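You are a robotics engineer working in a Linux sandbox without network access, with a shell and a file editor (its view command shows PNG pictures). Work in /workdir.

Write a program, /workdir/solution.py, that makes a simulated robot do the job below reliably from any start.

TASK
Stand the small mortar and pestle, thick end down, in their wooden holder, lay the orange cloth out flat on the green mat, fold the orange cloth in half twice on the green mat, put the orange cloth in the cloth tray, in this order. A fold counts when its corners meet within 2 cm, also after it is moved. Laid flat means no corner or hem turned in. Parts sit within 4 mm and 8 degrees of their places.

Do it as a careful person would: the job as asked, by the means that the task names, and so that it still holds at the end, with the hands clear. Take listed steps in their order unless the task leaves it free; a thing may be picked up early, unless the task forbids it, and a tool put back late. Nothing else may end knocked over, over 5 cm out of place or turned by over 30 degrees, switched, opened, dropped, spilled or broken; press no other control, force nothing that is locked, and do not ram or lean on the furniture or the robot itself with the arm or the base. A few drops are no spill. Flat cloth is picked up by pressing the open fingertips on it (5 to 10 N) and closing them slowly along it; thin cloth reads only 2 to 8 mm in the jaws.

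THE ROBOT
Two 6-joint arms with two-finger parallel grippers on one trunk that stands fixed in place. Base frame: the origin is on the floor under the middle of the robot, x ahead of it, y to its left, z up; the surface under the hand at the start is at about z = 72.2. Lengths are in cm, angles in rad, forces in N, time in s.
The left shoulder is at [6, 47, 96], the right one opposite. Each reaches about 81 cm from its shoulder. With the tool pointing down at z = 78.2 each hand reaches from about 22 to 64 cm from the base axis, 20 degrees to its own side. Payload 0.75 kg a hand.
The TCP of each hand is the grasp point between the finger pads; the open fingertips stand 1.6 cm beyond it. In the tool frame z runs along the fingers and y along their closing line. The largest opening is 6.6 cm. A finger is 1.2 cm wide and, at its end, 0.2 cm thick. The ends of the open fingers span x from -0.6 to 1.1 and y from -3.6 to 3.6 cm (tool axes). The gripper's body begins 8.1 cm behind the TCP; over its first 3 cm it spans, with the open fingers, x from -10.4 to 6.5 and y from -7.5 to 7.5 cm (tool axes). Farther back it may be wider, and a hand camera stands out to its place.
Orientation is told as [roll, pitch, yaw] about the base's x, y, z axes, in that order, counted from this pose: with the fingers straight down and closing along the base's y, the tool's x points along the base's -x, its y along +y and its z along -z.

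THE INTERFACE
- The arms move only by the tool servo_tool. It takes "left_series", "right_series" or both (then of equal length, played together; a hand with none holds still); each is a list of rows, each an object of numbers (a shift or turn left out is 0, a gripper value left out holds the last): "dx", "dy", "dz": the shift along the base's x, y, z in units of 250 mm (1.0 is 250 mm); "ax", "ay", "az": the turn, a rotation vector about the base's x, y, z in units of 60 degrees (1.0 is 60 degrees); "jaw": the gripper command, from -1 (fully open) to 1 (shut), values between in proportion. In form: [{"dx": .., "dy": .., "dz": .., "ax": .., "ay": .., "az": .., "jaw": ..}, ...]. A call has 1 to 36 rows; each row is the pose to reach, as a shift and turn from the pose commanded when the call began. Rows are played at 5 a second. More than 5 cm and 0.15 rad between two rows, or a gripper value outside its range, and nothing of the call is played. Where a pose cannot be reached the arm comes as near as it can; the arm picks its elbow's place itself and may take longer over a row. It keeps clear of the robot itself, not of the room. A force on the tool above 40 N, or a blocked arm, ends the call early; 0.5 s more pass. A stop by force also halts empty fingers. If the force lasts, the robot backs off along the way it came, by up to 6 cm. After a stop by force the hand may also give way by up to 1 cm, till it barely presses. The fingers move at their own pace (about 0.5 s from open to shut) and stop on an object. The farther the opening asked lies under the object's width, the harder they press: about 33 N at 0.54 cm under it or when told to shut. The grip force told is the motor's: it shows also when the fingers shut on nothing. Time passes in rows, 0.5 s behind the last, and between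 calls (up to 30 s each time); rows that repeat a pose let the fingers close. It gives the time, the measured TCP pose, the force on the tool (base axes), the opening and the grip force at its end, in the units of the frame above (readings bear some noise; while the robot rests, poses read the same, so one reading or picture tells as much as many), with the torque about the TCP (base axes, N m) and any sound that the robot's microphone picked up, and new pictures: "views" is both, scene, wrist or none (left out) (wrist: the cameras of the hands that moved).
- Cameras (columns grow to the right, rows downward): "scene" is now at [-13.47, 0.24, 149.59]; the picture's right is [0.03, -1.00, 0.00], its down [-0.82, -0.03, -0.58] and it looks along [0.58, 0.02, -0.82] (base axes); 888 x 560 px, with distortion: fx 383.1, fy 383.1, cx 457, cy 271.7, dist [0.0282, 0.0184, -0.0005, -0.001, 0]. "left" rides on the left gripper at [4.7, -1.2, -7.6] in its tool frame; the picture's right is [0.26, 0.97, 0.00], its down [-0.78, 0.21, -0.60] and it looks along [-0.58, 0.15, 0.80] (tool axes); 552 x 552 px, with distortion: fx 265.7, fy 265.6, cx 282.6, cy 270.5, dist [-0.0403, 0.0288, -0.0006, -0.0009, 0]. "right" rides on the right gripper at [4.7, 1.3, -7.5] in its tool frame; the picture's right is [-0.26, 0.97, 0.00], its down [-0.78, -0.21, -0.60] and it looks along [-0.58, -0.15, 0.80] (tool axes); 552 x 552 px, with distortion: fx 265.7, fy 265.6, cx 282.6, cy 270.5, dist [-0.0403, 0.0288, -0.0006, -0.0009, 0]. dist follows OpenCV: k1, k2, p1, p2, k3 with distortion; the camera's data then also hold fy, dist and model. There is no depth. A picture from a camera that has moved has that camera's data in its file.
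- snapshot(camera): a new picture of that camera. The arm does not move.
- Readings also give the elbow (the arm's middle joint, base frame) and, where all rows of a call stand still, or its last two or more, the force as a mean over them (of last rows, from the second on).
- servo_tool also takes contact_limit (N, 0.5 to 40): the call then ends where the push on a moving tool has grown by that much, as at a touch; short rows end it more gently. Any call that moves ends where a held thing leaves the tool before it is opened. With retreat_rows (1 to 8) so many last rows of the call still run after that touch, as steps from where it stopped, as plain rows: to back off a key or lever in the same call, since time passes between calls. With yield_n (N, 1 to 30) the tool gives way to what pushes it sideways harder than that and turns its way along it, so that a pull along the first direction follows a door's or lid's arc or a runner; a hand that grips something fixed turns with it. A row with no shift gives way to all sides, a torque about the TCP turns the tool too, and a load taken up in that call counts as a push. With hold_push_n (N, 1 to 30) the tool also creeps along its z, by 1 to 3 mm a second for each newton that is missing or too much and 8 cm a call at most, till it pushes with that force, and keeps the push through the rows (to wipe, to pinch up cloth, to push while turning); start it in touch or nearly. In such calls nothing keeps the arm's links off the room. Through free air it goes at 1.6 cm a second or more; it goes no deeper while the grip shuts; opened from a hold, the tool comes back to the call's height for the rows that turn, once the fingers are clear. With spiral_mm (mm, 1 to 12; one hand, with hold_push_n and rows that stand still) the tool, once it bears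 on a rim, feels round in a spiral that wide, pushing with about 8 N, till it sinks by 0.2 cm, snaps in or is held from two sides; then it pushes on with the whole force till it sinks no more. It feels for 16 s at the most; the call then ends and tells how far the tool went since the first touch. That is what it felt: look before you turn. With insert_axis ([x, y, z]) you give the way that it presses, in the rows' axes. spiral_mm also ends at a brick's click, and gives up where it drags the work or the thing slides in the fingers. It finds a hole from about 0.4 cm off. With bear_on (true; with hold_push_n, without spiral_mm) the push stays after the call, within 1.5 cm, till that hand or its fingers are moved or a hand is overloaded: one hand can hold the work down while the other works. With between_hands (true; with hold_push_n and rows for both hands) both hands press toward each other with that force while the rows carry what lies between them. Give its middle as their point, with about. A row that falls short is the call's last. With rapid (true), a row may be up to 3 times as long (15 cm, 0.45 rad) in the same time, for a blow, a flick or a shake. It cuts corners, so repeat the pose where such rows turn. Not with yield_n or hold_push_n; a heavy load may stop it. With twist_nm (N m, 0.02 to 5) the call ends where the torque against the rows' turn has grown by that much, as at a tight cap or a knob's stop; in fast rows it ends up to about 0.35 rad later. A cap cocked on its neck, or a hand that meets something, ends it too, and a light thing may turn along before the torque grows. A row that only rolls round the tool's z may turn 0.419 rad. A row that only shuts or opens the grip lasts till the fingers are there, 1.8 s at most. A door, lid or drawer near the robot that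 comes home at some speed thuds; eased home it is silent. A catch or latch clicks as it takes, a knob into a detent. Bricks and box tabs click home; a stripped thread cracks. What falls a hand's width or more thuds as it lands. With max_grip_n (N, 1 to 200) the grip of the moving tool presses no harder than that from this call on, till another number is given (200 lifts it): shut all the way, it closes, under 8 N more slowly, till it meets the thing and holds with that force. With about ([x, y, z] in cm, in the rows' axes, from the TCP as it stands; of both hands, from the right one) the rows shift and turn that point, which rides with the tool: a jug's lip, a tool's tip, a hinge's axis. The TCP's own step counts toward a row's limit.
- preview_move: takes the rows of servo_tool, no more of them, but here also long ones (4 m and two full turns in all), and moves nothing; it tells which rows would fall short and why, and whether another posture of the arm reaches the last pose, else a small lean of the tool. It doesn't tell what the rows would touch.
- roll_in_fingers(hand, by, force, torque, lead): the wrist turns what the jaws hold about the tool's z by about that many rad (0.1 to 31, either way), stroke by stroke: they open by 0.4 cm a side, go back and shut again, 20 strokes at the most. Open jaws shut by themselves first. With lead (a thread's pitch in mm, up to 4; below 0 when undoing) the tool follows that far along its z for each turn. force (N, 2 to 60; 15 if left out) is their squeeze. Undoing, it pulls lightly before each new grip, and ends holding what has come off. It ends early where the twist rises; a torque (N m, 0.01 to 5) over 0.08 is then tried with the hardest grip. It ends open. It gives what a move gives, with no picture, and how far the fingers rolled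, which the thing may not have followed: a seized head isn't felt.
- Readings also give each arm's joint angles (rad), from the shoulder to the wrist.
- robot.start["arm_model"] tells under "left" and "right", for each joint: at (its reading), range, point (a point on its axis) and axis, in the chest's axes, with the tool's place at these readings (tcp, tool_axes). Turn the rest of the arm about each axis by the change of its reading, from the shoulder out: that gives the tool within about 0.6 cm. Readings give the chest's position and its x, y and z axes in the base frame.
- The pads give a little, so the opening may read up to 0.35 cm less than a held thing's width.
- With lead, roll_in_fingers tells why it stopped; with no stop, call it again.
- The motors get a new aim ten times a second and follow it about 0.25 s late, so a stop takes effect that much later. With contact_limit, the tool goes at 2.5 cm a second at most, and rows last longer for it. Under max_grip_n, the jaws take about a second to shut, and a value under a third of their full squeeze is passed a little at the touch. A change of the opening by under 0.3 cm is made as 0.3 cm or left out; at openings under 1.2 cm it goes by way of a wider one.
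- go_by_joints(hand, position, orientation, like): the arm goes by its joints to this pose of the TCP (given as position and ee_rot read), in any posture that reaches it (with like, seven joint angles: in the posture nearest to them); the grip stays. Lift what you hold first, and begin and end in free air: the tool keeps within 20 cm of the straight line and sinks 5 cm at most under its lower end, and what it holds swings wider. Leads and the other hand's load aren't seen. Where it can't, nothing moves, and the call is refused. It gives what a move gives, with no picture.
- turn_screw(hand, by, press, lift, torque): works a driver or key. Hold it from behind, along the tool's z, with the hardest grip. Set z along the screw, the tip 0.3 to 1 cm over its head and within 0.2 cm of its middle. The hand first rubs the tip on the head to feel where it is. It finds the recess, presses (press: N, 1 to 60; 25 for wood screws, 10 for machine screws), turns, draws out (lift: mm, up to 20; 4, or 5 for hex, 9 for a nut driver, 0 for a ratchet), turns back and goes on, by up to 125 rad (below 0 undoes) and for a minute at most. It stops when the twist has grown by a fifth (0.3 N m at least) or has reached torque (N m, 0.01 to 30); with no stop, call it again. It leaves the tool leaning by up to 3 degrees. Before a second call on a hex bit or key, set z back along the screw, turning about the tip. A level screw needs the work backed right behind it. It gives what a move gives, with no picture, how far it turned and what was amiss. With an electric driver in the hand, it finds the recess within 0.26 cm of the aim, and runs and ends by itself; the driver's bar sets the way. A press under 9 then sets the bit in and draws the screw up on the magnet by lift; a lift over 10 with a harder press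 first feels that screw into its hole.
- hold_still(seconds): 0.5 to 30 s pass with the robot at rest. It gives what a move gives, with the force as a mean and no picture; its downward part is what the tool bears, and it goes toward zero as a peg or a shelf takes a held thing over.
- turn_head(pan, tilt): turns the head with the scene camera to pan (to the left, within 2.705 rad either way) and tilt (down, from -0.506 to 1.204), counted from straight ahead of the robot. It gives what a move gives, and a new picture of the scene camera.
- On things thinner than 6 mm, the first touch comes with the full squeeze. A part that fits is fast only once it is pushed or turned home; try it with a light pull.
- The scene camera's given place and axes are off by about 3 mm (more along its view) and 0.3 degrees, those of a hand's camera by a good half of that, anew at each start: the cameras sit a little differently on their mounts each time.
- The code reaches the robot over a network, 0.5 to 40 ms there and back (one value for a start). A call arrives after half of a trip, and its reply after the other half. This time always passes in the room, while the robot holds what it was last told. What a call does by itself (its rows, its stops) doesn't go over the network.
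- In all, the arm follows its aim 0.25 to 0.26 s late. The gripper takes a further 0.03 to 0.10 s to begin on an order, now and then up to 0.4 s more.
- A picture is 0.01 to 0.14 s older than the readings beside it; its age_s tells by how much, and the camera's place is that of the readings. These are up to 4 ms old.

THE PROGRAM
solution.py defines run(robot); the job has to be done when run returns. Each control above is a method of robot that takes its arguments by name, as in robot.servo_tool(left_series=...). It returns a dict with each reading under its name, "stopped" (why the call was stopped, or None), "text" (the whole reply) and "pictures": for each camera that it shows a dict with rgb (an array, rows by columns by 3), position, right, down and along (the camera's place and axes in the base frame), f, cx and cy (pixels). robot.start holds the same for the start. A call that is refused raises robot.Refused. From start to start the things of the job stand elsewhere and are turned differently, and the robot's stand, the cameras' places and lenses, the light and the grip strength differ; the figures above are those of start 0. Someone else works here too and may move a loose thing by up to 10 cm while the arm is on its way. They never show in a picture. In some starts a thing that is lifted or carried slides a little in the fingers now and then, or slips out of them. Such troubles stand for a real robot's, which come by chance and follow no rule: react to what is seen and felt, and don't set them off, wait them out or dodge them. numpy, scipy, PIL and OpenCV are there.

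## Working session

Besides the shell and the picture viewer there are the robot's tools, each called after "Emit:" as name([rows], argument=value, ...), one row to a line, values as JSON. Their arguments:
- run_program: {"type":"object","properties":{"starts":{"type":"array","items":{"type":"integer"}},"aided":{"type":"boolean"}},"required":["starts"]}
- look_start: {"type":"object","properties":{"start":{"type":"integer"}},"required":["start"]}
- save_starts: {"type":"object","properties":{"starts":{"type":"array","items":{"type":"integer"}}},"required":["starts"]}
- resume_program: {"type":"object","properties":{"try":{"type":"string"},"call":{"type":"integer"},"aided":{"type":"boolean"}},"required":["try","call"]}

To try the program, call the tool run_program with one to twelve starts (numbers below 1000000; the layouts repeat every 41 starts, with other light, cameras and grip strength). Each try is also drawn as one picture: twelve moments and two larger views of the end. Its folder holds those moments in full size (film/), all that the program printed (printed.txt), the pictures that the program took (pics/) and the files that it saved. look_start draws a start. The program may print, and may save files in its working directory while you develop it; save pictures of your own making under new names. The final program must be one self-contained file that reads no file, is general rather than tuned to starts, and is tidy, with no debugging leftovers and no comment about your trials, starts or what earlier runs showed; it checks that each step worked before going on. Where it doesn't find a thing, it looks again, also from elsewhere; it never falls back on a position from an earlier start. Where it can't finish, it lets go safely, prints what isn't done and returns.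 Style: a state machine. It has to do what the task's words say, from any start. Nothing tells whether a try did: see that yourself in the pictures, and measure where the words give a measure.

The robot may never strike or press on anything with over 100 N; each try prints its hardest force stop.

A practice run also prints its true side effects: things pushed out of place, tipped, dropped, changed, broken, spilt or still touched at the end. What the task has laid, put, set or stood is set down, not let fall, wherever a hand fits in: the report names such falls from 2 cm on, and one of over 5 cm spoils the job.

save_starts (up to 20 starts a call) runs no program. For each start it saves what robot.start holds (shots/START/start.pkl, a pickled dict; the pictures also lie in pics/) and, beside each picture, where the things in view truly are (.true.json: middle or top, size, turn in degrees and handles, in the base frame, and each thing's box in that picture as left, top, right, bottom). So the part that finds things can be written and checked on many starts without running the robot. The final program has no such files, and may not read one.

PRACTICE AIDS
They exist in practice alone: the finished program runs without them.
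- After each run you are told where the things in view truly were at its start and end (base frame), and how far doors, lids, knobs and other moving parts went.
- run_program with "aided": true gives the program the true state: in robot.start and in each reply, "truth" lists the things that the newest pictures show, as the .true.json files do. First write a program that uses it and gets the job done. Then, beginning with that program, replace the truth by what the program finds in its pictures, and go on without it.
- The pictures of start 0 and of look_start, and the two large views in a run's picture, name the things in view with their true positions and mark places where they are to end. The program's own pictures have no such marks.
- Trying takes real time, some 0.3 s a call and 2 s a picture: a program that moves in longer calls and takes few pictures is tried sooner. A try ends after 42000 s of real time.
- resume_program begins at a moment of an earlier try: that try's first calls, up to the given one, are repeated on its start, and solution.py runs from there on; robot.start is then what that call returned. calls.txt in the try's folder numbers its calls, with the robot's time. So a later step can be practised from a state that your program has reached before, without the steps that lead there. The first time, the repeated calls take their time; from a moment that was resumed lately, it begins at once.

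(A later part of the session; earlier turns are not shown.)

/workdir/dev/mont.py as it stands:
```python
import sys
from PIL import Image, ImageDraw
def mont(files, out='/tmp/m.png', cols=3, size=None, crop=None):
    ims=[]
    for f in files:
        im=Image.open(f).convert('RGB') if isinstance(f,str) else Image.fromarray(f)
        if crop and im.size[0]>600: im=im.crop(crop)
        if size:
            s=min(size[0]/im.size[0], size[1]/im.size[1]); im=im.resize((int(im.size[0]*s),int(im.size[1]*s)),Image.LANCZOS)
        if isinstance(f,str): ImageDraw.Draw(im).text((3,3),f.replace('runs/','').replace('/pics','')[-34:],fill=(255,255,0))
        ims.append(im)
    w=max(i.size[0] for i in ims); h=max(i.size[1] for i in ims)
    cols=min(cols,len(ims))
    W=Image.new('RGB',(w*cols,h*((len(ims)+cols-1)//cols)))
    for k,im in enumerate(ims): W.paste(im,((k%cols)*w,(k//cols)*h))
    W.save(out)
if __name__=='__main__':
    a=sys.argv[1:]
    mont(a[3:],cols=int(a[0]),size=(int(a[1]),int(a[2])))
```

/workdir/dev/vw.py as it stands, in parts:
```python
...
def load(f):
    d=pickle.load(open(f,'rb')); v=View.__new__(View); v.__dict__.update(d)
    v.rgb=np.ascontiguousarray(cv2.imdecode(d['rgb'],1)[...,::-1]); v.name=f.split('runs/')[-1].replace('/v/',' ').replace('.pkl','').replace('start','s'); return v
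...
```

```bash
cd /workdir && cat src/40_pieces.py src/45_stand.py
```

```text
# ---------------------------------------------------------------- seeing the holder, the tray and the stone pieces

CIRCLE = heading(np.linspace(0, 2 * np.pi, 120, endpoint=False))
HOLDER_HALF = np.array([8.5, 4.0])
HOLDER_FLOOR = 72.8
HOLDER_TOP = 75.4
TRAY_HALF = np.array([10.05, 10.3])
TRAY_FLOOR = 72.4
TRAY_RIM = 74.5


class Piece:
    """A turned stone piece: its radii by height, the circle on its top, where it is held, and its seat in the holder."""

    def __init__(self, name, profile, top_circle, held_at, bite, seat_offset, seat_circle):
        self.name, self.top_circle, self.held_at, self.bite = name, top_circle, held_at, bite
        self.seat_offset, self.seat_circle = seat_offset, seat_circle
        self.heights, self.radii = np.array(profile).T
        self.height, self.radius = self.heights.max(), self.radii.max()
        self.width = 2 * np.interp(held_at, self.heights, self.radii)
        self.opening = min(self.width + 2.6, FULL_OPENING)

    def box(self, foot, axis):
        reach = axis[:2] * self.height / 2
        return foot[:2] + reach, bearing(axis), (norm(reach) + self.radius, self.radius), (foot + self.surface(axis))[:, 2].max()

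    def surface(self, axis, share=1.0, around=24):
        """Points on the piece with its foot at the origin."""
        side = unit(np.cross(axis, UP + (0.01, 0, 0)))
        ring = CIRCLE[::len(CIRCLE) // around] @ [side, np.cross(axis, side)]
        return (self.heights[:, None, None] * axis + share * self.radii[:, None, None] * ring).reshape(-1, 3)


# A circle is a radius and a height; it is darker inside than outside, or brighter if the radius is below zero.
MORTAR = Piece("mortar", [(0.1, 2.25), (1.3, 2.3), (1.9, 2.65), (3.3, 2.8)], top_circle=(2.28, 3.3),
               held_at=2.6, bite=1.25, seat_offset=4.1, seat_circle=(2.47, 1.03))
PESTLE = Piece("pestle", [(0.1, 0.75), (0.6, 0.97), (2.2, 1.0), (3.6, 0.8), (5.2, 0.65), (6.6, 0.72), (7, 0.52)],
               top_circle=(-0.55, 7.0), held_at=5.4, bite=1.8, seat_offset=-4.8, seat_circle=(1.07, 2.37))
PIECES = (MORTAR, PESTLE)
LYING = list(np.column_stack([CIRCLE[::10], np.zeros(12)]))


def outline_scores(view, grid, outline, feature, weights):
    """How well an outline fits a feature of the picture's brightness, with its middle at each point of a level grid."""
    step = grid[0, 1, 0] - grid[0, 0, 0]
    margin = int(np.abs(outline).max() / step) + 2
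    wider = np.pad(grid, ((margin, margin), (margin, margin), (0, 0)), "reflect", reflect_type="odd")
    plan = feature(cv2.GaussianBlur(sample(np.log(sum(channels(view, 0.6))), view.pixels(wider)), (0, 0), 0.8))
    kernel = np.zeros((2 * margin + 1,) * 2 + plan.shape[2:], np.float32)
    columns, rows = np.round(outline / step).astype(int).T + margin
    np.add.at(kernel, (rows, columns), weights / len(outline))
    return cv2.matchTemplate(plan, kernel, cv2.TM_CCORR)


def slopes(level):
    slope = np.stack(np.gradient(level)[::-1], -1)
    return slope / np.hypot(norm(slope), 0.025)[..., None]


def dark_bands(level):
    return np.tanh(cv2.morphologyEx(level, cv2.MORPH_BLACKHAT, disk(6)) / 0.15)


def circle_scores(view, grid, circle, slope=(0.0, 0.0)):
    radius, height = circle
    sight = grid.mean((0, 1)) + height * UP - view.place
    outline = CIRCLE - np.outer(CIRCLE @ slope, sight[:2] / sight[2] + np.divide(slope, 2))
    return outline_scores(view, grid + height * UP, radius * outline, slopes, CIRCLE)


def best_of(grid, scores):
    best = np.unravel_index(scores.argmax(), scores.shape)
    return scores[best], grid[best][:2]


def find_circle(view, near, reach, circle, slope=(0.0, 0.0)):
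    """Score and middle of a circle above a point or near it."""
    grid = grid_round(near, (reach, reach), 0.04, near[2])
    return best_of(grid, circle_scores(view, grid, circle, slope))


def find_holder(view, bench):
    """Middle and yaw of the holder, from its empty socket and from its ring or the mortar in it."""
    grid = grid_round(bench.mat[:2] - (0, 28), (22, 26), 0.125, HOLDER_FLOOR)
    red, green, _ = channels(view, 2.0)
    sockets, rings = (circle_scores(view, grid, circle) * (sample(red / green, view.pixels(grid + circle[1] * UP)) > 1.12)
                      for circle in (PESTLE.seat_circle, MORTAR.seat_circle))
    rings = np.maximum(rings, circle_scores(view, grid, MORTAR.top_circle) * (MORTAR in bench.seated))
    socket_score, socket = best_of(grid, sockets)
    spaced = np.abs(norm(grid[..., :2] - socket) - MORTAR.seat_offset + PESTLE.seat_offset) < 0.4
    ring_score, ring = best_of(grid, rings * spaced)
    if min(socket_score, ring_score) < 0.35:
        return None
    return socket - PESTLE.seat_offset * unit(ring - socket), bearing(ring - socket)


def find_tray(view, bench):
    """Middle and yaw of the tray, from the shade on its four walls."""
    grid = grid_round(bench.mat[:2] - (0, 30), (15, 15), 0.25, (TRAY_RIM + TRAY_FLOOR) / 2)
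    walls = (MAT_NORMALS[:, None] + np.linspace(-0.9, 0.9, 30)[:, None] * left_of(MAT_NORMALS)[:, None]) * TRAY_HALF
    fits = []
    for yaw in np.linspace(-0.56, 0.56, 29):
        sides = [outline_scores(view, grid, turned(0.97 * wall, yaw), dark_bands, 1.0) for wall in walls]
        fits.append((*best_of(grid, np.abs(np.prod(sides, 0)) ** 0.25), yaw))
    score, middle, yaw = max(fits, key=lambda fit: fit[0])
    return (middle, yaw) if score > 0.3 else None


def clear_of_fingers(view):
    """The part of a hand's picture that its open fingers leave free."""
    free = np.ones(view.rgb.shape[:2], np.uint8)
    place, axes = view.tool
    for side in (1, -1):
        outline = view.pixels(place + FINGER_OUTLINE * (1, side, 1) @ axes.T)
        outline[[0, 3]] += 2000 * unit(outline[[0, 3]] - outline[[1, 2]])
        outline[[0, 3]] += 0.2 * (outline[[0, 3]] - outline[[3, 0]])
        cv2.fillConvexPoly(free, outline.astype(np.int32), 0)
    return cv2.erode(free, disk(8))


def plan_of(view, z):
    """Where each pixel's ray comes to a height."""
    height, width = view.rgb.shape[:2]
    pixels = np.stack(np.mgrid[1.5:height:4, 1.5:width:4][::-1], -1)
    return cv2.resize(view.on_plane(pixels, z).reshape(pixels.shape), (width, height))


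def stone_map(view, bench):
    """Two values for each pixel of a hand's picture: whether it shows cream stone, and how much it tells."""
    red, green, _ = channels(view, 1.0)
    tint = np.log(red / green) - view.cast
    on_mat = bench.covers("mat", plan_of(view, MAT_Z), -1.2)
    past_deck = np.minimum(*(plan_of(view, z)[..., 0] for z in (DECK_UNDERSIDE, DECK_Z))) > DECK_X - 0.3
    cream = tint / np.interp(green, (100, 160, 250), (0.1, 0.07, 0.025))
    stone = np.where(on_mat, np.interp(tint, (-0.22, -0.05), (0, 1)), np.interp(cream, (0.3, 0.7), (0, 1)))
    stone *= np.interp(tint, (0.15, 0.21), (1, 0))
    telling = np.interp(np.maximum(red, green), (40, 60), (0, 1)) * clear_of_fingers(view) * past_deck
    stone = cv2.morphologyEx((stone * telling).astype(np.float32), cv2.MORPH_OPEN, disk(2))
    return np.dstack([stone, telling]).astype(np.float32)


def silhouette(view, points):
    return cv2.convexHull(np.clip(view.pixels(points), -2000, 2000).astype(np.float32))[:, 0]


def stone_score(sights, piece, foot, axis):
    """How much more stone the pictures show just inside a piece's outline than just outside it."""
    points, sums = foot + piece.surface(axis), 0
    for view, stone in sights:
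        outline = resampled(silhouette(view, points), count=48)
        out = left_of(unit(np.roll(outline, 1, 0) - np.roll(outline, -1, 0))) * view.focal[0] / norm(foot - view.place)
        offsets = np.array([-0.6, -0.35, -0.15, 0.15, 0.35, 0.6])
        sums = sums + sample(stone, outline + offsets[:, None, None] * out).reshape(2, -1, 2).mean(1)
    inside, outside = sums[:, 0] / np.maximum(sums[:, 1], 0.5 + 0.2 * len(sights))
    return inside - outside


def fit_piece(sights, piece, foot, axis, freedoms):
    """Score, foot and axis of the piece, moved till it fits the pictures best.

    The freedoms count off: shifts along x and y, a turn on the level, a shift in height, and a tilt.
    """
    def placed(values):
        x, y, swing, z, tilt = np.pad(values, (0, 5 - len(values)))
        across = np.r_[left_of(heading(bearing(axis))), 0]
        new_axis = unit(axis + (swing * across + tilt * np.cross(across, axis)) / 3)
        return foot + (x, y, z) + (axis - new_axis) * piece.height / 2, new_axis

    simplex = np.vstack([np.zeros(freedoms), 0.2 * freedoms * np.eye(freedoms)])
    fit = minimize(lambda values: -stone_score(sights, piece, *placed(values)), simplex[0], method="Nelder-Mead",
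                   options={"initial_simplex": simplex, "xatol": 0.02, "fatol": 0.002, "maxfev": 45 * freedoms})
    return -fit.fun, *placed(fit.x)


def seek_piece(sights, bench, piece, near, axes, freedoms, lift=0.0):
    """Score, foot and axis of the best fit round a place."""
    grid, guesses = grid_round(near, (13, 18), 0.5, 0.0), []
    grid[..., 2] = bench.floor(grid) + lift
    for axis in axes:
        feet = grid + (1 - abs(axis[2])) * piece.radius * UP
        points = feet[:, :, None] + piece.surface(axis, 0.7, 4)
        sums = sum(sample(stone, view.pixels(points)).mean(2) for view, stone in sights)
        scores = cv2.GaussianBlur(sums[..., 0] / (sums[..., 1] + 0.2 * len(sights)), (0, 0), 0.6)
        peaks = (scores >= cv2.dilate(scores, disk(3))) & (scores > 0.25) & (grid[..., 0] > DECK_X - 2)
        guesses += [(score, foot, axis) for score, foot in zip(scores[peaks], feet[peaks])]
    guesses.sort(key=lambda guess: -guess[0])
    fits = [fit_piece(sights, piece, foot, axis, freedoms) for _, foot, axis in guesses[:4 + len(axes) // 2]]
    return max(fits, key=lambda fit: fit[0], default=(0.0, None, None))


def bowl_near(views, foot):
    """Where the mortar stands if the pictures agree on the rim of its bowl near a place, or None."""
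    scores, middles = zip(*(find_circle(view, foot, 1.0, MORTAR.top_circle) for view in views))
    if min(scores) < 0.6 or norm(middles[0] - middles[-1]) > 0.4:
        return None
    return np.r_[np.mean(middles, 0), foot[2]]


def spot_pieces(views, bench, near, least_score):
    """Foot and axis of each piece that hand pictures show round a place: standing, lying, or leaning on something."""
    sights, found = [(view, stone_map(view, bench)) for view in views], {}
    for piece, fallen in ((MORTAR, [UP]), (PESTLE, LYING)):
        best = seek_piece(sights, bench, piece, near, [UP], 2)
        if piece is MORTAR and 0.15 < best[0] < 0.7:
            foot = bowl_near(views, best[1])
            best = best if foot is None else (0.8, foot, UP)
        for freedoms, lift in ((3, 0.0), (5, 1.0)):
            if best[0] < 0.7:
                other = seek_piece(sights, bench, piece, near, fallen, freedoms, lift)
                best = other if other[0] > max(best[0] + 0.15, least_score + 0.08) and other[1][2] > TABLE_Z else best
        score, foot, axis = best
        if score > least_score:
            found[piece] = foot, axis
            for view, stone in sights:
                cv2.fillConvexPoly(stone, silhouette(view, foot + piece.surface(axis, 1.1)).astype(np.int32), 0)
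    return found


def still_there(view, bench, piece, foot, axis):
    """Whether a last picture from close by shows a piece in its place."""
    score, seen, _ = fit_piece([(view, stone_map(view, bench))], piece, foot, axis, 2)
    bowl = bowl_near([view], foot) if piece is MORTAR else None
    if bowl is not None:
        score, seen = 1.0, bowl
    return score > 0.25 and norm(seen - foot) < 1.4 - 0.8 * axis[2]


def seated_at(views, bench, piece):
    """Where pictures from two sides show the piece level and as deep as its seat lets it go; None if they don't."""
    def fits(slope):
        return zip(*(find_circle(view, bench.seat(piece), 1.4, piece.top_circle, slope) for view in views))

    scores, middles = fits((0.0, 0.0))
    tilted = piece is MORTAR and any(sum(next(fits(0.25 * way))) > sum(scores) for way in CIRCLE[::15])
    if tilted or min(scores) < 0.65 or norm(middles[0] - middles[1]) > 0.3:
        return None
    return np.mean(middles, 0)


# ---------------------------------------------------------------- handling the stone pieces

LOOKOUT_Z = 87.0
RELAY = np.array([28.0, 0.0, MAT_Z])
CANTS = sorted(0.15 * np.arange(-15, 16), key=abs)


def lookout(hand, place, aside=0.0):
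    return pose((max(place[0] + 1.5, DECK_X + 6.5), place[1] + aside), LOOKOUT_Z, -0.26 * SIDE[hand])


def views_round(rig, place):
    """Pictures of a place from either side of it."""
    hand = "left" if place[1] > 4 else "right"
    withdraw(rig, [OTHER[hand]])
    views = []
    for aside in np.copysign(6, rig.arms[hand].goal[1] - place[1]) * np.array([1, -1]):
        now = rig.arms[hand].goal
        travel(rig, {hand: [raised(now, max(0, LOOKOUT_Z - 3 - now[2])), lookout(hand, place, aside)]},
               openings={hand: FULL_OPENING})
        views.append(rig.look(hand))
    return views


def best_hold(rig, bench, hand, piece, foot, axis, cant):
    """The pose with the most room in which the fingers hold a piece at an angle to its axis, or None."""
    usual = -0.26 * SIDE[hand]
    tilt = np.arccos(axis[2])
    if tilt < 0.15:
        ways = [(usual + turn_by, cant) for turn_by in np.linspace(-1.8, 1.8, 19)]
    else:
        ways = [(usual + wrap(bearing(-way * axis) - usual), cant + way * tilt) for way in (1, -1)]
    middle = foot + piece.held_at * axis

    def crowding(way):
        fingers = middle[:2] + np.outer((1, -1), left_of(heading(way[0]))) * piece.opening / 2
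        gap = min(bench.gap(name, fingers).min() for name in ("cloth", "mortar", "pestle") if name != piece.name)
        return abs(way[0] - usual) - min(gap, 3.0)

    for yaw, pitch in sorted(ways, key=crowding):
        hold = backed_off(pose(middle, middle[2], yaw, pitch * heading(yaw)), -np.interp(abs(cant), (0, 0.7), (piece.bite, 0.5)))
        if (abs(pitch) < 1.2 and bench.has_room(hold, piece.opening, ("cloth", "holder", "tray", piece.name))
                and all(rig.arms[hand].can_take(raised(hold, by)) for by in (0, 6))):
            return hold
    return None


def way_over(bench, piece, start, end, hanging):
    """Poses from above one pose to above another for a piece that hangs so far, as low as things allow."""
    path = np.linspace(start, end, int(norm((end - start)[:2]) / 2.5) + 2)
    path[:, 2] = bench.skyline(path, 6.5, piece.name) + hanging + 2.2
    return path


def plan_transfer(rig, bench, hand, piece, source, target):
    """The hand's poses for picking a piece up and for putting it down, or None."""
    for cant in CANTS:
        ends = [best_hold(rig, bench, hand, piece, *place, cant) for place in (source, target)]
        if all(end is not None for end in ends) \
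                and all(map(rig.arms[hand].can_take, way_over(bench, piece, *ends, ends[1][2] - bench.floor(target[0])))) \
                and rig.allows(hand, [end + pose(-0.5 * AHEAD, by) for end in ends for by in (6, -0.8, 6)]):
            return ends
    return None


def pick_up(rig, bench, hand, piece, place, hold):
    """Grips a piece; returns how far the hand is off its planned hold, in the tool's axes."""
    arm = rig.arms[hand]
    over = backed_off(hold, 4.5)
    travel(rig, {hand: [raised(over, max(0, LOOKOUT_Z - 3 - over[2])), over]}, openings={hand: FULL_OPENING})
    rig.settle([hand])
    if not still_there(rig.look(hand), bench, piece, *place):
        raise Trouble(f"the {piece.name} is not where it was")
    rig.grip({hand: piece.opening})
    if rig.move({hand: hold}, speed=5):
        raise Trouble(f"the fingers did not get round the {piece.name}")
    rig.settle([hand])
    off = (arm.measured() - hold)[:3] @ tool_axes(hold) * (1, 0, 1)
    rig.grip({hand: piece.width - 1.0}, steps=6)
    rig.grip({hand: 0.0})
    if abs(arm.width - piece.width) > 0.8:
        let_go(rig, hand, piece.opening)
        raise Trouble(f"the {piece.name} is not in the fingers")
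    return off


def convey(rig, bench, hand, piece, end, hanging):
    """Carries a piece that hangs so far under the fingertips to above a pose."""
    for _ in range(3):
        path = way_over(bench, piece, rig.arms[hand].goal, end, hanging)
        stopped = any(rig.move(reachable(rig, {hand: part}), speed=14) for part in (path[0], path))
        if not holds(rig, hand, piece.width - 0.9):
            raise Trouble(f"the {piece.name} slipped out of the fingers")
        if not stopped:
            return
    raise Trouble(f"the hand with the {piece.name} keeps being stopped")


def set_down(rig, hand, hold, rim):
    """Lowers a held piece past a rim of that height till it stands; returns how far the hand stayed above the pose."""
    arm = rig.arms[hand]
    rig.move({hand: raised(hold, rim + 2.1)}, speed=6)
    rig.settle([hand], 0.2 if rim else 0.6)
    rig.move({hand: raised(hold, rim + 1.5)}, touching=True)
    unloaded = max(arm.force[2], 0.0)
    for height in np.arange(rim + 1.15, -1.6, -0.35):
        if rig.move({hand: raised(hold, height)}, touching=True) or arm.force[2] > unloaded + (9 if rim else 4):
            break
    return arm.measured()[2] - hold[2]


def let_go(rig, hand, opening):
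    """Takes the push off what has been set down, opens the fingers and draws them off."""
    rig.move({hand: rig.arms[hand].measured()}, touching=True)
    rig.grip({hand: min(rig.arms[hand].width + 0.4, opening)})
    rig.grip({hand: opening}, steps=3)
    travel(rig, {hand: backed_off(rig.arms[hand].goal, 4.5)}, speed=6)


def drag_mortar(rig, bench, hand, foot):
    """Takes the mortar by its wall and drags it ahead, out of a place where the hand has no room to lift it."""
    opening = 2.4
    for angle, side, swerve in product((1.45, 1.3, 1.1), (1, -1), (0.0, 0.5, -0.5, 1.0, -1.0)):
        hold = pose(foot[:2] + (MORTAR.radius - 0.3) * heading(side * angle), foot[2] + MORTAR.height - 0.8, 0.0, (-0.45, 0))
        shifts = np.outer((0, 2, 4, 6), heading(swerve))
        if (bench.gap("pestle", foot[:2] + shifts[1:]).min() > MORTAR.radius + 0.5
                and all(bench.has_room(shifted(hold, shift), opening, ("cloth", "mortar")) for shift in shifts)
                and rig.allows(hand, [shifted(backed_off(hold, by), -0.2 * AHEAD) for by in (10, 0)])):
            break
    else:
        raise Trouble("no hand can take the mortar where it is")
    travel(rig, {hand: [backed_off(hold, 10), backed_off(hold, 3)]}, openings={hand: opening})
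    rig.settle([hand])
    travel(rig, {hand: hold}, speed=4)
    rig.grip({hand: 0.0}, steps=6)
    rig.move({hand: hold + pose(shifts[-1], 0.2)}, speed=4, touching=True)
    let_go(rig, hand, opening)


def unload(rig, hand):
    """Lowers whatever a hand holds till it rests, and lets it go."""
    arm = rig.arms[hand]
    height = arm.goal[2] - MAT_Z - 1.5
    if height > 1:
        set_down(rig, hand, arm.within_reach(raised(arm.goal, -height)), np.clip(height - 2.1, 0.0, 14.0))
    let_go(rig, hand, min(arm.width + 2.5, FULL_OPENING))
```

```bash
cd /workdir; cat dev/f12.py; cat dev/e37.py; cd dev; python3 f5.py '098*' | cut -c1-220 | tail -50
```

```text
from vw import *
import re
f=lambda v:'(%s)'%' '.join('%4.1f'%x for x in v)
for p in sys.argv[1:]:
  for d in sorted(glob.glob('/workdir/runs/'+p)):
    L=open(d+'/log.txt').readlines()
    cks=[(int(m[1]),m[2]) for l in L if (m:=re.match(r'\[(\d+) .*checkpoint (\w+)',l))]
    for k,(n,s) in enumerate(cks[:-1]):
        if s=='fold_again':
            V=[]
            for fn in sorted(glob.glob(d+'/v/*.pkl')):
                i=int(os.path.basename(fn).split('_')[0])
                if n<i<=cks[k+1][0] and 'scene' not in fn:
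                    v=pickle.load(open(fn,'rb')); t=next((t for t in v['truth'] or [] if 'orange cloth' in t['name']),None)
                    if t: V.append((np.array(t['own_corners']),v['hands'],fn))
            if len(V)<3: continue
            c=V[0][0]; a,b=sorted(np.argsort(c[:,0])[:2],key=lambda i:c[i,2])
            lift=[x for x in V if x[1]['right'][1]<1 and x[1]['left'][1]>3]; held=[x for x in V if x[1]['left'][1]<1 and x[1]['right'][1]<1]
            if not lift: continue
            print(d[-12:].replace('_start',' '),n,'w %.2f'%lift[-1][1]['right'][1],'h %.1f'%(lift[-1][1]['right'][0][2]-72.2),'dy',*['%4.1f'%(x[0][b]-x[0][a])[1] for x in V[:1]+lift],'bot moved %.1f'%(lift[-1][0][a]-c[a])[1],'held',*[f(x[0][b]-x[0][a])+' w %.2f'%x[1]['left'][1] for x in held[-1:]],cks[k+1][1][:7])
def tc(tag): say('TC',tag,ctruth(SPY) and ctruth(SPY)[0])
_fold=Job.fold; _so=slip_out; _tn=tip_near; _fg=Job.fold_gap
def _fold2(self,pinches,ahead):
    say('VAR','f%d'%pinches[0].layers); SPY.seen=[]; _fold(self,pinches,ahead)
def tip_near(*a):
    r=_tn(*a)
    if len(a)>3 and a[3]==6.0:
        SPY.seen.append(r)
        if len(SPY.seen)==2: say('SEEN',_short(SPY.seen)); tc('look1')
    return r
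def slip_out(rig,way):
    tc('look2'); tc('held'); say('HANDS',_short([a.measured() for a in rig.arms.values()]))
    if PICS: [rig.look(h) for h in HANDS]
    _so(rig,way); tc('free')
def _fg2(self,w):
    r=_fg(self,w); tc('ironed'); return r
Job.fold=_fold2; Job.fold_gap=_fg2; PICS=False
_watch('gauge_holds',lambda a:('OVER',[round(float(p.overhang),2) for p in a[2]]))
final(x y z) | held-hand x | drag x | iron x | bottom moved after look1, look2 | seen1 err, seen2 err (vs final)
f1 218@303 L ( 0.4 -0.2  0.1) ( 0.6  1.0  0.6)  1.7  0.4 ( 0.1  0.3) (-0.1 -0.1)
f1 218@303 R ( 0.3  0.9  0.1) ( 1.4 -0.4  1.5)  1.6 -0.2 ( 0.0 -0.3) ( 0.3 -0.3)
f1 219@423 L (-0.1  0.6  0.0) ( 0.9  1.6  0.7)  0.7  0.2 (-0.1  1.0) (-0.6 -0.4)
f1 219@423 R (-0.1  0.6  0.6) ( 1.8 -0.6  1.5)  0.8  0.3 ( 0.8 -0.1) (-0.8 -0.1)
f1 220@295 L (-0.7  0.1  0.1) ( 0.9  2.2  0.9)  0.9 -0.1 ( 0.4  0.0) (-0.0 -0.5)
f1 220@295 R ( 0.0  0.5  0.5) ( 1.0 -1.2  0.9)  0.7  0.0 ( 0.1  0.3) (-0.1 -0.5)
f1 222@623 L (-0.2  0.8  0.0) ( 1.5  2.2  1.5)  0.9  0.0 ( 0.0  0.1) (-0.3  0.3)
f1 222@623 R ( 1.0  1.0  0.5) ( 0.8 -1.6  0.2)  1.3  0.3 ( 0.0  0.2) ( 0.1  0.5)
f1 222@731 L (-0.6  0.0  0.2) ( 1.6  1.0  1.0)  0.6  0.1 ( 0.0  0.1) (-0.3  0.3)
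f1 222@731 R ( 0.1  0.5  0.2) ( 1.0 -1.4  0.6)  1.0  0.0 ( 0.0  0.5) ( 0.1  0.2)
f1 223@293 L (-0.3  0.2  0.0) ( 0.2  0.9  0.3)  1.7 -0.1 ( 0.0 -0.3) ( 0.9 -0.3)
f1 223@293 R (-0.1  0.5  0.2) ( 0.9 -0.9  1.0)  1.7 -0.2 ( 0.4 -0.2) (-0.2  0.0)
f1 223@455 L (-1.7 -0.4  0.2) ( 1.0  1.0  1.1)  1.0 -0.2 ( 1.3 -0.1) (-0.7 -0.2)
f1 223@455 R (-1.2  0.2 -0.7) ( 0.7 -1.7  0.5)  1.0 -0.2 ( 1.2 -0.1) ( 0.1  0.1)
f1 223@584 L ( 0.4 -0.8  1.1) (-0.3  0.9 -0.2)  2.7  0.4 ( 0.5 -0.1) (-0.4 -0.4)
f1 223@584 R (-0.1  0.1  0.1) ( 1.0 -1.7  0.6)  0.9  0.0 ( 0.0  0.5) ( 0.4 -0.3)
f1 224@279 L ( 0.1  0.2  0.6) ( 1.6  1.8  0.6)  1.6  0.3 ( 0.1 -0.1) (-0.7  0.5)
f1 224@279 R ( 0.7  0.8  0.0) ( 2.1 -0.8  1.6)  1.5 -0.2 ( 0.0 -0.3) (-0.4 -0.0)
f1 225@330 L ( 1.7 -0.9  0.1) ( 0.1  0.7  0.5)  3.3  0.1 ( 0.1  0.1) ( 0.5 -0.2)
f1 225@330 R (-0.3 -0.4  0.0) ( 1.0 -1.2  1.0)  0.6 -0.1 ( 0.0  0.0) ( 0.3 -0.3)
f1 225@473 L ( 0.6 -1.1  0.0) ( 0.3  1.0  0.6)  1.9 -0.4 ( 0.0  0.0) ( 1.9 -0.8)
f1 225@473 R (-0.5 -0.4  0.9) ( 0.7 -1.9  1.4)  0.6 -0.1 ( 0.0 -0.1) ( 0.6  0.1)
f1 225@599 L (-0.1  0.1  0.4) ( 0.1  0.9  0.5)  0.9 -0.3 (-0.5 -0.1) ( 1.5 -0.3)
f1 225@599 R (-0.4  0.8  1.4) (-0.3 -0.9  0.1)  1.6  1.0 ( 1.0  0.0) (-0.5  0.4)
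f1 225@832 L (-0.2  0.1  0.2) ( 0.3  1.7  0.7)  0.8 -0.5 (-0.3 -0.6) ( 1.0 -0.1)
f1 225@832 R (-0.1  0.3  0.9) (-0.4 -0.9  0.1)  2.6  0.7 ( 1.5  0.0) (-1.2 -0.1)
f1 227@278 L (-0.5 -0.2  0.1) ( 1.0  1.0  0.8)  0.5 -0.1 (-0.2  0.0) ( 0.5 -0.1)
f1 227@278 R (-0.5  0.0  1.0) ( 1.2 -1.3  1.0)  1.2  0.3 ( 0.5  0.0) (-0.4 -0.2)
f1 228@289 L ( 0.7 -0.2  0.0) ( 0.2  1.8 -0.1)  3.0  0.3 ( 0.0  0.2) (-0.2  0.1)
f1 228@289 R ( 0.1  0.6  1.1) ( 0.5 -0.6  0.2)  1.1  0.8 ( 0.0 -0.2) ( 0.2  0.1)
f1 228@531 L ( 0.0 -0.5  0.8) ( 0.8  0.6  0.4)  1.4  0.2 ( 0.2 -0.2) (-0.2  0.2)
f1 228@531 R (-1.3  0.6  0.2) ( 0.5 -1.6  0.2)  0.8 -0.3 ( 0.0 -0.4) ( 0.2  0.2)
f1 228@625 L (-0.8  0.3  0.3) ( 0.4  0.5  0.0)  1.1  0.1 ( 0.0  0.0) (-0.0  0.6)
f1 228@625 R ( 0.1  0.6  0.4) ( 1.2 -0.6  1.1)  0.7  0.0 ( 0.1 -0.3) ( 0.3  0.3)
f2 218@360 rel bottom: 2nd (-0.7  0.1) tops ( 0.3 -0.5  0.6) (-0.4 -0.4  0.5) held ( 2.3  3.9  1.0) ( 2.0  3.5  1.0) bottom moved (-0.1  0.5) seen (-0.1 -0.6)
f2 219@486 rel bottom: 2nd (-0.6  0.2) tops (-0.4  0.0  0.4) (-1.3  0.5  0.4) held ( 2.5  3.5  1.1) ( 2.1  3.6  0.8) bottom moved ( 0.6 -0.5) seen (-0.9  0.2)
f2 220@354 rel bottom: 2nd (-0.6 -0.1) tops (-0.7 -0.2  1.4) (-1.3  0.5  1.4) held ( 1.4  3.9  1.4) ( 1.1  4.2  1.4) bottom moved ( 0.7 -0.6) seen (-0.5  0.0)
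f2 222@790 rel bottom: 2nd (-0.4  0.0) tops ( 0.6 -2.0  0.5) (-0.3 -1.1  0.4) held ( 2.0  1.8  2.1) ( 1.7  2.7  1.3) bottom moved ( 1.8 -0.8) seen (-1.7  0.5)
f2 223@353 rel bottom: 2nd (-0.8  0.0) tops (-0.9 -2.1  0.6) (-8.5 -8.3  1.0) held ( 0.7  2.7  0.0) (-6.3 -3.9 -0.8) bottom moved (-0.5  0.1) seen ( 0.6 -0.4)
f2 223@647 rel bottom: 2nd (-0.2 -0.2) tops ( 0.1  0.3  0.1) (-0.3  0.3  1.2) held ( 2.4  3.1  0.5) ( 1.2  3.6  1.8) bottom moved ( 1.3 -0.9) seen (-0.9  0.8)
f2 224@344 rel bottom: 2nd ( 0.6 -0.5) tops ( 0.4 -0.7  0.2) ( 0.0 -0.4  0.3) held ( 2.7  2.6  0.9) ( 2.6  2.7  1.0) bottom moved ( 0.6 -0.4) seen (-0.8  0.7)
f2 225@658 rel bottom: 2nd (-0.6 -0.3) tops ( 0.6 -1.7  1.1) ( 0.9 -3.9  0.5) held ( 0.7  2.4  1.3) ( 0.4 -0.9  1.0) bottom moved (-0.7  0.1) seen ( 1.6 -0.2)
f2 227@338 rel bottom: 2nd (-0.1 -0.3) tops ( 0.1 -1.5  0.4) (-0.1 -3.7  0.4) held ( 1.8  2.6  1.2) ( 0.5 -0.6  0.6) bottom moved (-0.3  0.0) seen ( 0.2 -0.4)
f2 228@344 rel bottom: 2nd (-1.7  0.8) tops ( 2.5 -0.5  0.0) ( 0.6 -0.3  0.4) held ( 2.7  2.7  1.8) ( 1.3  2.7  1.1) bottom moved (-0.2 -0.7) seen ( 0.1  1.3)
```

```bash
cd /workdir && cat dev/vw.py; cat dev/xcloth.py dev/e34.py
```

```text
import sys,pickle,glob,os
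sys.path.insert(0,'/workdir/dev')
from sol import *
import sol
from mont import mont
np.set_printoptions(precision=2, suppress=True, linewidth=200)
def load(f):
    d=pickle.load(open(f,'rb')); v=View.__new__(View); v.__dict__.update(d)
    v.rgb=np.ascontiguousarray(cv2.imdecode(d['rgb'],1)[...,::-1]); v.name=f.split('runs/')[-1].replace('/v/',' ').replace('.pkl','').replace('start','s'); return v
def views(run,pat='*'): return [load(f) for f in sorted(glob.glob(f'/workdir/runs/{run}/v/{pat}.pkl'))]
def thing(v,name): return next((t for t in (v.truth or []) if name in t['name']),None)
def pt(u): return tuple(int(round(float(a))) for a in np.clip(u,-5000,5000))
def shown(v,im=None,mark=True):
    im=v.rgb.copy() if im is None else im
    t=thing(v,'orange cloth')
    if t and mark:
        for i,u in enumerate(v.pixels(t['own_corners'])): cv2.circle(im,pt(u),2 if v.tool is None else 4,[(255,0,0),(0,0,255),(255,255,255),(255,0,255)][i],1)
    if v.tool is None:
        c=v.pixels([40,0,84]); r=v.focal[0]*0.42
        im=cv2.getRectSubPix(im,(int(2*r),int(2*r)),tuple(map(float,c))); im=cv2.resize(im,(552,552),interpolation=cv2.INTER_CUBIC)
    cv2.putText(im,v.name,(4,540),0,0.7,(255,255,0),2); return im
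class _U(pickle.Unpickler):
    def persistent_load(s,k): return None if k in('SPY','NOTHING') else getattr(sol,k)
def ck(run,n): return _U(open(glob.glob(f'/workdir/runs/{run}/ck/{n:03d}.pkl')[0],'rb')).load()
if __name__=='__main__':
    cols,size=int(sys.argv[1]),int(sys.argv[2])
    vs=[v for a in sys.argv[3:] for v in views(*a.split(':'))]
    mont([shown(v) for v in vs],cols=cols,size=(size,size))
def ctruth(robot):
    t=robot.thing('orange cloth'); return (t['own_corners'],t.get('lies_open'),t.get('top_z')) if t else None
def make_bench(mat):
    b=Bench(mat)
    b.boxes['tray']=(mat[:2]+(3.5,-32.5),0,(10.3,10.5),74.5)
    b.boxes['holder']=(mat[:2]+(-13.5,-31.5),0,(4,8.5),80)
    return b
START=int(_os.getcwd().split('start')[-1].split('_')[0])
RUN=int(_os.path.basename(_os.getcwd())[:3])
DEV_STATES=int(_os.environ.get('N',62)); DEV_REAL=3300
def _step(self,state):
    checkpoint((self,state.__name__),state.__name__)
    SPY.states=SPY.__dict__.get('states',0)+1
    if state.__name__ in('draw_out','spread','find_piece') and (SPY.states>DEV_STATES or _tm.time()-SPY.t0>DEV_REAL): say('CUT'); return None
    try: return state()
    except (Trouble,SPY.Refused,*MISREADINGS) as e:
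        say('TROUBLE',type(e).__name__,e,'@',' '.join(f.name for f in _tb.extract_tb(e.__traceback__) if f.name not in('g','_step'))); self.troubles.append((state,str(e))); self.rig.look('scene')
        return self.recover
Job.step=_step
def drive(job,state):
    while state: state=job.step(state)
def main(robot):
    job=Job(robot); job.work(); say('NOTDONE',job.not_done())
```

```bash
cd /workdir/dev; python3 f12.py '094*' '098*' | cut -c1-200; grep -n -e 'PIC' -e 'checkpoint' -e 'TC ' ../runs/098_start227/log.txt | tail -28 | cut -c1-200
```

```text
094 168 268 w 0.20 h 7.8 dy  0.7  0.7  0.1 -0.1 -0.3 bot moved 0.0 held ( 0.6  0.2  0.0) w 0.24 check_p
094 168 506 w 0.24 h 7.6 dy  0.1  0.1  0.1  0.2 -0.1 bot moved -0.5 held ( 0.5  0.0  0.6) w 0.24 check_p
094 169 261 w 0.21 h 7.5 dy -0.4 -0.4 -0.4 -0.3 -0.3 bot moved 0.0 held ( 0.8 -0.4  0.4) w 0.25 check_p
094 170 431 w 0.18 h 7.5 dy -0.1 -0.2 -0.5 -0.5 -0.5 bot moved -1.1 held ( 0.3 -0.3  0.2) w 0.24 check_p
094 171 399 w 0.19 h 7.7 dy -0.2 -0.2  0.2  0.5  0.1 bot moved -1.1 held ( 0.9 -0.3  0.4) w 0.26 check_p
094 172 436 w 0.21 h 6.2 dy -0.6 -0.3 -0.2 -0.2 bot moved -0.6 held ( 0.0 -0.3  0.5) w 0.21 check_p
094 175 322 w 0.22 h 7.6 dy  0.5  0.5  1.0  1.9  1.9 bot moved -3.2 held ( 1.1  2.2 -0.7) w 0.25 check_p
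098 218 330 w 0.25 h 6.2 dy  0.2  0.5  0.3  0.3 bot moved -1.3 held ( 0.3  0.4  0.0) w 0.22 check_p
098 219 450 w 0.29 h 6.3 dy -0.1 -0.1  0.4  0.9 bot moved -0.8 held ( 0.4 -0.1  0.3) w 0.22 check_p
098 220 322 w 0.20 h 7.7 dy  0.8  0.3  0.7  0.7  0.9 bot moved -1.3 held (-0.3  0.3  0.0) w 0.25 check_p
098 222 758 w 0.27 h 7.7 dy  0.6  0.4  0.5  0.6  0.9 bot moved -3.0 held (-0.3  0.9 -0.8) w 0.24 check_p
098 223 321 w 0.17 h 7.7 dy -0.4 -0.8 -1.0 -3.3 -3.7 bot moved -1.7 held (-7.0 -6.6 -0.8) w 0.17 check_p
098 223 615 w 0.18 h 7.6 dy  0.2  0.2 -0.3 -0.2 -0.2 bot moved -0.4 held ( 1.2 -0.5 -1.3) w 0.24 check_p
098 224 306 w 0.20 h 8.0 dy  0.2  0.7  0.5 -0.4 -0.8 bot moved -0.9 held ( 0.1 -0.1 -0.1) w 0.23 check_p
098 225 626 w 0.21 h 7.7 dy -0.2 -0.6 -0.5 -1.2 -2.1 bot moved -2.7 held (-0.3 -3.3 -0.4) w 0.25 check_p
098 225 859 w 0.21 h 7.7 dy -0.2 -1.5 -3.3 -4.0 -4.4 bot moved -2.0 held ( 0.9 -4.8  0.2) w 0.00 recover
098 227 306 w 0.23 h 7.7 dy -0.5  0.1  0.5  0.0  0.5 bot moved -2.4 held (-1.3 -3.2 -0.6) w 0.20 check_p
098 228 316 w 0.24 h 4.8 dy  0.6  0.2  0.6 bot moved -1.6 held ( 1.4  0.0  0.7) w 0.22 check_p
098 228 652 w 0.26 h 6.2 dy -0.9 -0.9 -2.1 -2.6 bot moved -2.8 held ( 5.5  3.2  8.2) w 0.16 recover
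4382:[2653 t=2038 r=4484] checkpoint judge_cloth
4385:[2654 t=2038 r=4485] checkpoint draw_out
4387:[2654 t=2038 r=4485] checkpoint judge_cloth
4390:[2655 t=2038 r=4486] checkpoint draw_out
4392:[2655 t=2038 r=4486] checkpoint judge_cloth
4395:[2656 t=2038 r=4487] checkpoint draw_out
4397:[2656 t=2038 r=4487] checkpoint judge_cloth
4400:[2657 t=2038 r=4489] checkpoint draw_out
4402:[2657 t=2038 r=4489] checkpoint judge_cloth
4405:[2658 t=2038 r=4490] checkpoint draw_out
4407:[2658 t=2038 r=4490] checkpoint judge_cloth
4410:[2659 t=2038 r=4491] checkpoint draw_out
4412:[2659 t=2038 r=4491] checkpoint judge_cloth
4415:[2660 t=2038 r=4492] checkpoint draw_out
4417:[2660 t=2038 r=4492] checkpoint judge_cloth
4420:[2661 t=2038 r=4493] checkpoint draw_out
4422:[2661 t=2038 r=4493] checkpoint judge_cloth
4425:[2662 t=2038 r=4494] checkpoint draw_out
4427:[2662 t=2038 r=4494] checkpoint judge_cloth
4430:[2663 t=2038 r=4495] checkpoint draw_out
4432:[2663 t=2038 r=4495] checkpoint judge_cloth
4435:[2664 t=2038 r=4497] checkpoint draw_out
4437:[2664 t=2038 r=4497] checkpoint judge_cloth
4440:[2665 t=2038 r=4498] checkpoint draw_out
4442:[2665 t=2038 r=4498] checkpoint judge_cloth
4445:[2666 t=2038 r=4499] checkpoint draw_out
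4447:[2666 t=2038 r=4499] checkpoint judge_cloth
4450:[2667 t=2038 r=4500] checkpoint draw_out
```

```bash
cd /workdir/dev; cat > f16.py <<'E'
from vw import *
import re
f=lambda v:'(%s)'%' '.join('%4.1f'%x for x in v)
for p in sys.argv[1:]:
  for d in sorted(glob.glob('/workdir/runs/'+p)):
    L=open(d+'/log.txt').readlines()
    cks=[(int(m[1]),m[2]) for l in L if (m:=re.match(r'\[(\d+) .*checkpoint (\w+)',l))]
    for k,(n,s) in enumerate(cks[:-1]):
        if s=='fold_again':
            V=[]
            for fn in sorted(glob.glob(d+'/v/*.pkl')):
                i=int(os.path.basename(fn).split('_')[0])
                if n<i<=cks[k+1][0] and 'scene' not in fn:
                    v=pickle.load(open(fn,'rb')); t=next((t for t in v['truth'] or [] if 'orange cloth' in t['name']),None)
                    if t: V.append((np.array(t['own_corners']),v['hands'],i))
            if len(V)<3: continue
            c=V[0][0]; a,b=sorted(np.argsort(c[:,0])[:2],key=lambda i:c[i,2])
            lift=[x for x in V if x[1]['right'][1]<1 and x[1]['left'][1]>3]; held=[x for x in V if x[1]['left'][1]<1 and x[1]['right'][1]<1]
            if not lift: continue
            print(d[-12:].replace('_start',' '),lift[0][2],*[f(x[0][a]-c[a])+f(x[0][b]-c[a])+' |' for x in lift[-3:]+held[:1]])
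E
python3 f16.py '094*' '098*'; python3 vw.py 5 380 '098_start227:31[5-9]_left' '098_start227:32*_left' '098_start227:33[0-7]_left'
```

```text
094 168 283 ( 0.0  0.3  0.1)( 0.5  0.4  0.3) | ( 0.2  0.2  1.4)( 0.6  0.1  1.4) | ( 0.5  0.0  2.5)( 0.9 -0.3  2.5) | ( 5.3  0.1  7.9)( 5.8  0.3  7.7) |
094 168 527 ( 0.5  0.2  0.5)( 0.1  0.3  1.1) | ( 0.8  0.0  1.5)( 0.6  0.2  2.5) | ( 0.9 -0.5  1.8)( 0.3 -0.6  2.9) | ( 5.6  0.4  8.2)( 6.2  0.3  8.7) |
094 169 276 (-0.3  0.3  0.3)(-0.4 -0.1  1.1) | ( 0.0  0.0  1.6)( 0.1 -0.3  2.3) | ( 0.6  0.0  2.9)( 0.9 -0.3  3.6) | ( 5.2  0.5  9.7)( 6.1  0.2  9.9) |
094 170 452 (-0.9 -0.4  0.1)(-0.5 -0.9  1.6) | (-1.1 -1.0  1.0)(-0.3 -1.5  2.5) | (-0.7 -1.1  2.3)( 0.0 -1.6  3.7) | ( 4.7 -0.4 10.2)( 5.0 -0.7 10.4) |
094 171 414 (-0.4 -0.1  0.0)(-0.5  0.1  1.6) | (-0.5 -0.7  0.3)(-0.4 -0.2  2.3) | (-0.3 -1.1  1.3)(-0.4 -1.0  3.1) | ( 4.8  0.0  9.9)( 5.7 -0.2 10.1) |
094 172 451 (-0.7  0.3 -0.1)(-0.9  0.0  0.1) | (-0.8 -0.2  0.8)(-0.7 -0.4  1.9) | (-0.8 -0.6  1.3)(-0.5 -0.8  3.1) | ( 5.4 -0.2  9.9)( 5.4 -0.5 10.3) |
094 175 337 (-1.3 -1.1  0.5)(-0.6 -0.1  0.4) | (-0.9 -2.6  0.4)(-0.6 -0.7  0.6) | (-0.7 -3.2  1.5)(-0.5 -1.3  1.2) | ( 4.6 -2.5  9.3)( 5.6 -0.4  8.5) |
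098 218 345 (-1.4 -0.1  0.0)(-1.3  0.4  0.2) | (-1.1 -0.8  0.8)(-1.3 -0.5  1.3) | (-0.9 -1.3  1.5)(-1.2 -1.0  2.2) | (-2.2  0.2  3.4)(-2.0  0.3  4.2) |
098 219 471 (-0.1  0.3  0.0)(-0.7  0.2  0.1) | ( 0.3 -0.3  1.3)( 0.0  0.1  2.2) | ( 0.2 -0.8  1.8)( 0.8  0.1  3.7) | (-1.4  0.4  3.5)(-1.4  0.0  4.1) |
098 220 337 (-0.8 -0.3  0.4)(-0.6  0.4  0.0) | (-0.7 -0.7  1.7)(-0.7  0.0  1.0) | (-0.5 -1.3  2.6)(-0.5 -0.4  2.1) | (-2.4  0.7  3.9)(-3.2  0.6  3.4) |
098 222 773 (-1.5 -0.9  0.2)(-1.3 -0.4  0.1) | (-1.4 -1.7  1.1)(-1.4 -1.1  0.7) | (-1.2 -3.0  1.0)(-1.2 -2.1  0.4) | (-2.3 -0.5  4.4)(-2.3  0.5  3.6) |
098 223 336 (-1.2  0.0 -0.1)(-1.0 -1.0  3.6) | (-1.6 -0.7 -0.1)(-1.1 -4.0  0.8) | (-1.7 -1.7 -0.1)(-0.4 -5.4  1.2) | (-2.5  0.0  2.4)(-2.2 -4.0  1.4) |
098 223 630 (-0.8  0.4  0.3)( 0.0  0.1  2.0) | (-0.7  0.1  1.5)( 0.4 -0.1  2.9) | (-0.7 -0.4  2.1)( 0.6 -0.6  3.5) | (-2.3  1.0  4.1)(-0.9  1.1  3.9) |
098 224 327 (-1.3 -0.2  0.7)(-0.8  0.3  2.3) | (-1.1 -0.4  1.1)(-1.1 -0.8  2.5) | (-0.8 -0.9  2.2)(-1.0 -1.7  3.5) | (-2.5  0.8  3.8)(-2.3  0.7  3.8) |
098 225 641 (-0.4 -0.6  0.2)(-0.5 -1.1  2.2) | (-0.2 -0.7  1.2)(-0.3 -1.9  2.6) | (-0.2 -2.7  0.0)( 0.2 -4.8  1.2) | (-1.8 -0.2  3.5)(-1.4 -3.4  2.5) |
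098 225 874 (-0.7 -0.4  0.0)(-0.8 -3.7  0.2) | (-0.8 -1.0  0.0)(-0.4 -5.0  0.4) | (-0.8 -2.0  0.0)( 0.4 -6.4  0.8) | (-2.0 -1.1  0.0)(-1.1 -5.9  0.2) |
098 227 321 (-1.6 -0.3  0.6)( 0.7  0.2  3.8) | (-1.6 -0.8  1.3)(-0.5 -0.8  4.1) | (-1.6 -2.4  0.3)(-0.7 -1.9  4.1) | (-2.7 -0.2  3.6)(-2.9 -3.1  1.9) |
098 228 331 (-0.9 -0.3  0.5)(-1.3 -0.1  0.8) | (-1.1 -1.6  0.0)(-1.0 -1.0  2.1) | (-2.5  0.2  3.0)(-1.8 -0.1  4.7) |
098 228 667 (-2.5 -0.7  0.0)(-3.1 -1.6  0.5) | (-2.7 -1.8  0.0)(-2.9 -3.9  0.3) | (-2.5 -2.8  0.0)(-2.3 -5.4  0.4) | (-4.5 -0.5  0.0)(-3.9 -2.2  1.7) |
```

View /tmp/m.png

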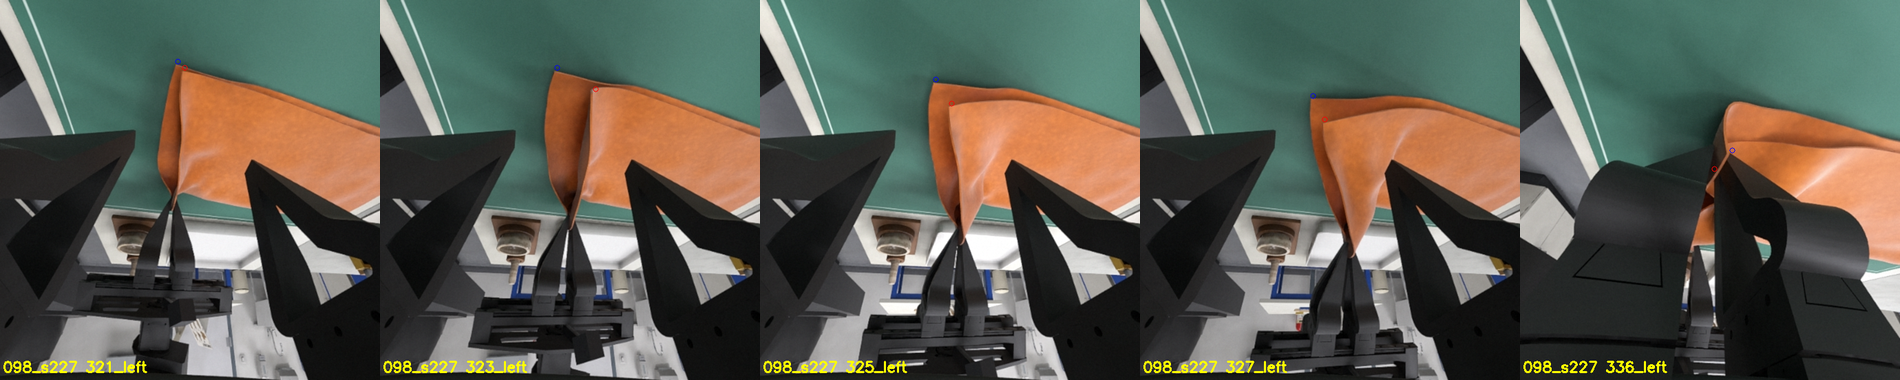

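```bash
cd /workdir/dev; python3 vw.py 5 380 '098_start223:33[6-9]_left' '098_start223:34*_left' '098_start223:35[0-1]_left' '098_start225:87[4-9]_left' '098_start225:88*_left' '098_start228:66[7-9]_left' '098_start228:6[78]*_left' ; ls ../runs/098_start225/v | sed -n '/^87/,/^90/p' | tr '\n' ' '
```

```text
874_left.pkl 876_left.pkl 878_left.pkl 880_left.pkl 888_scene.pkl 889_left.pkl 891_scene.pkl 900_scene.pkl 
```

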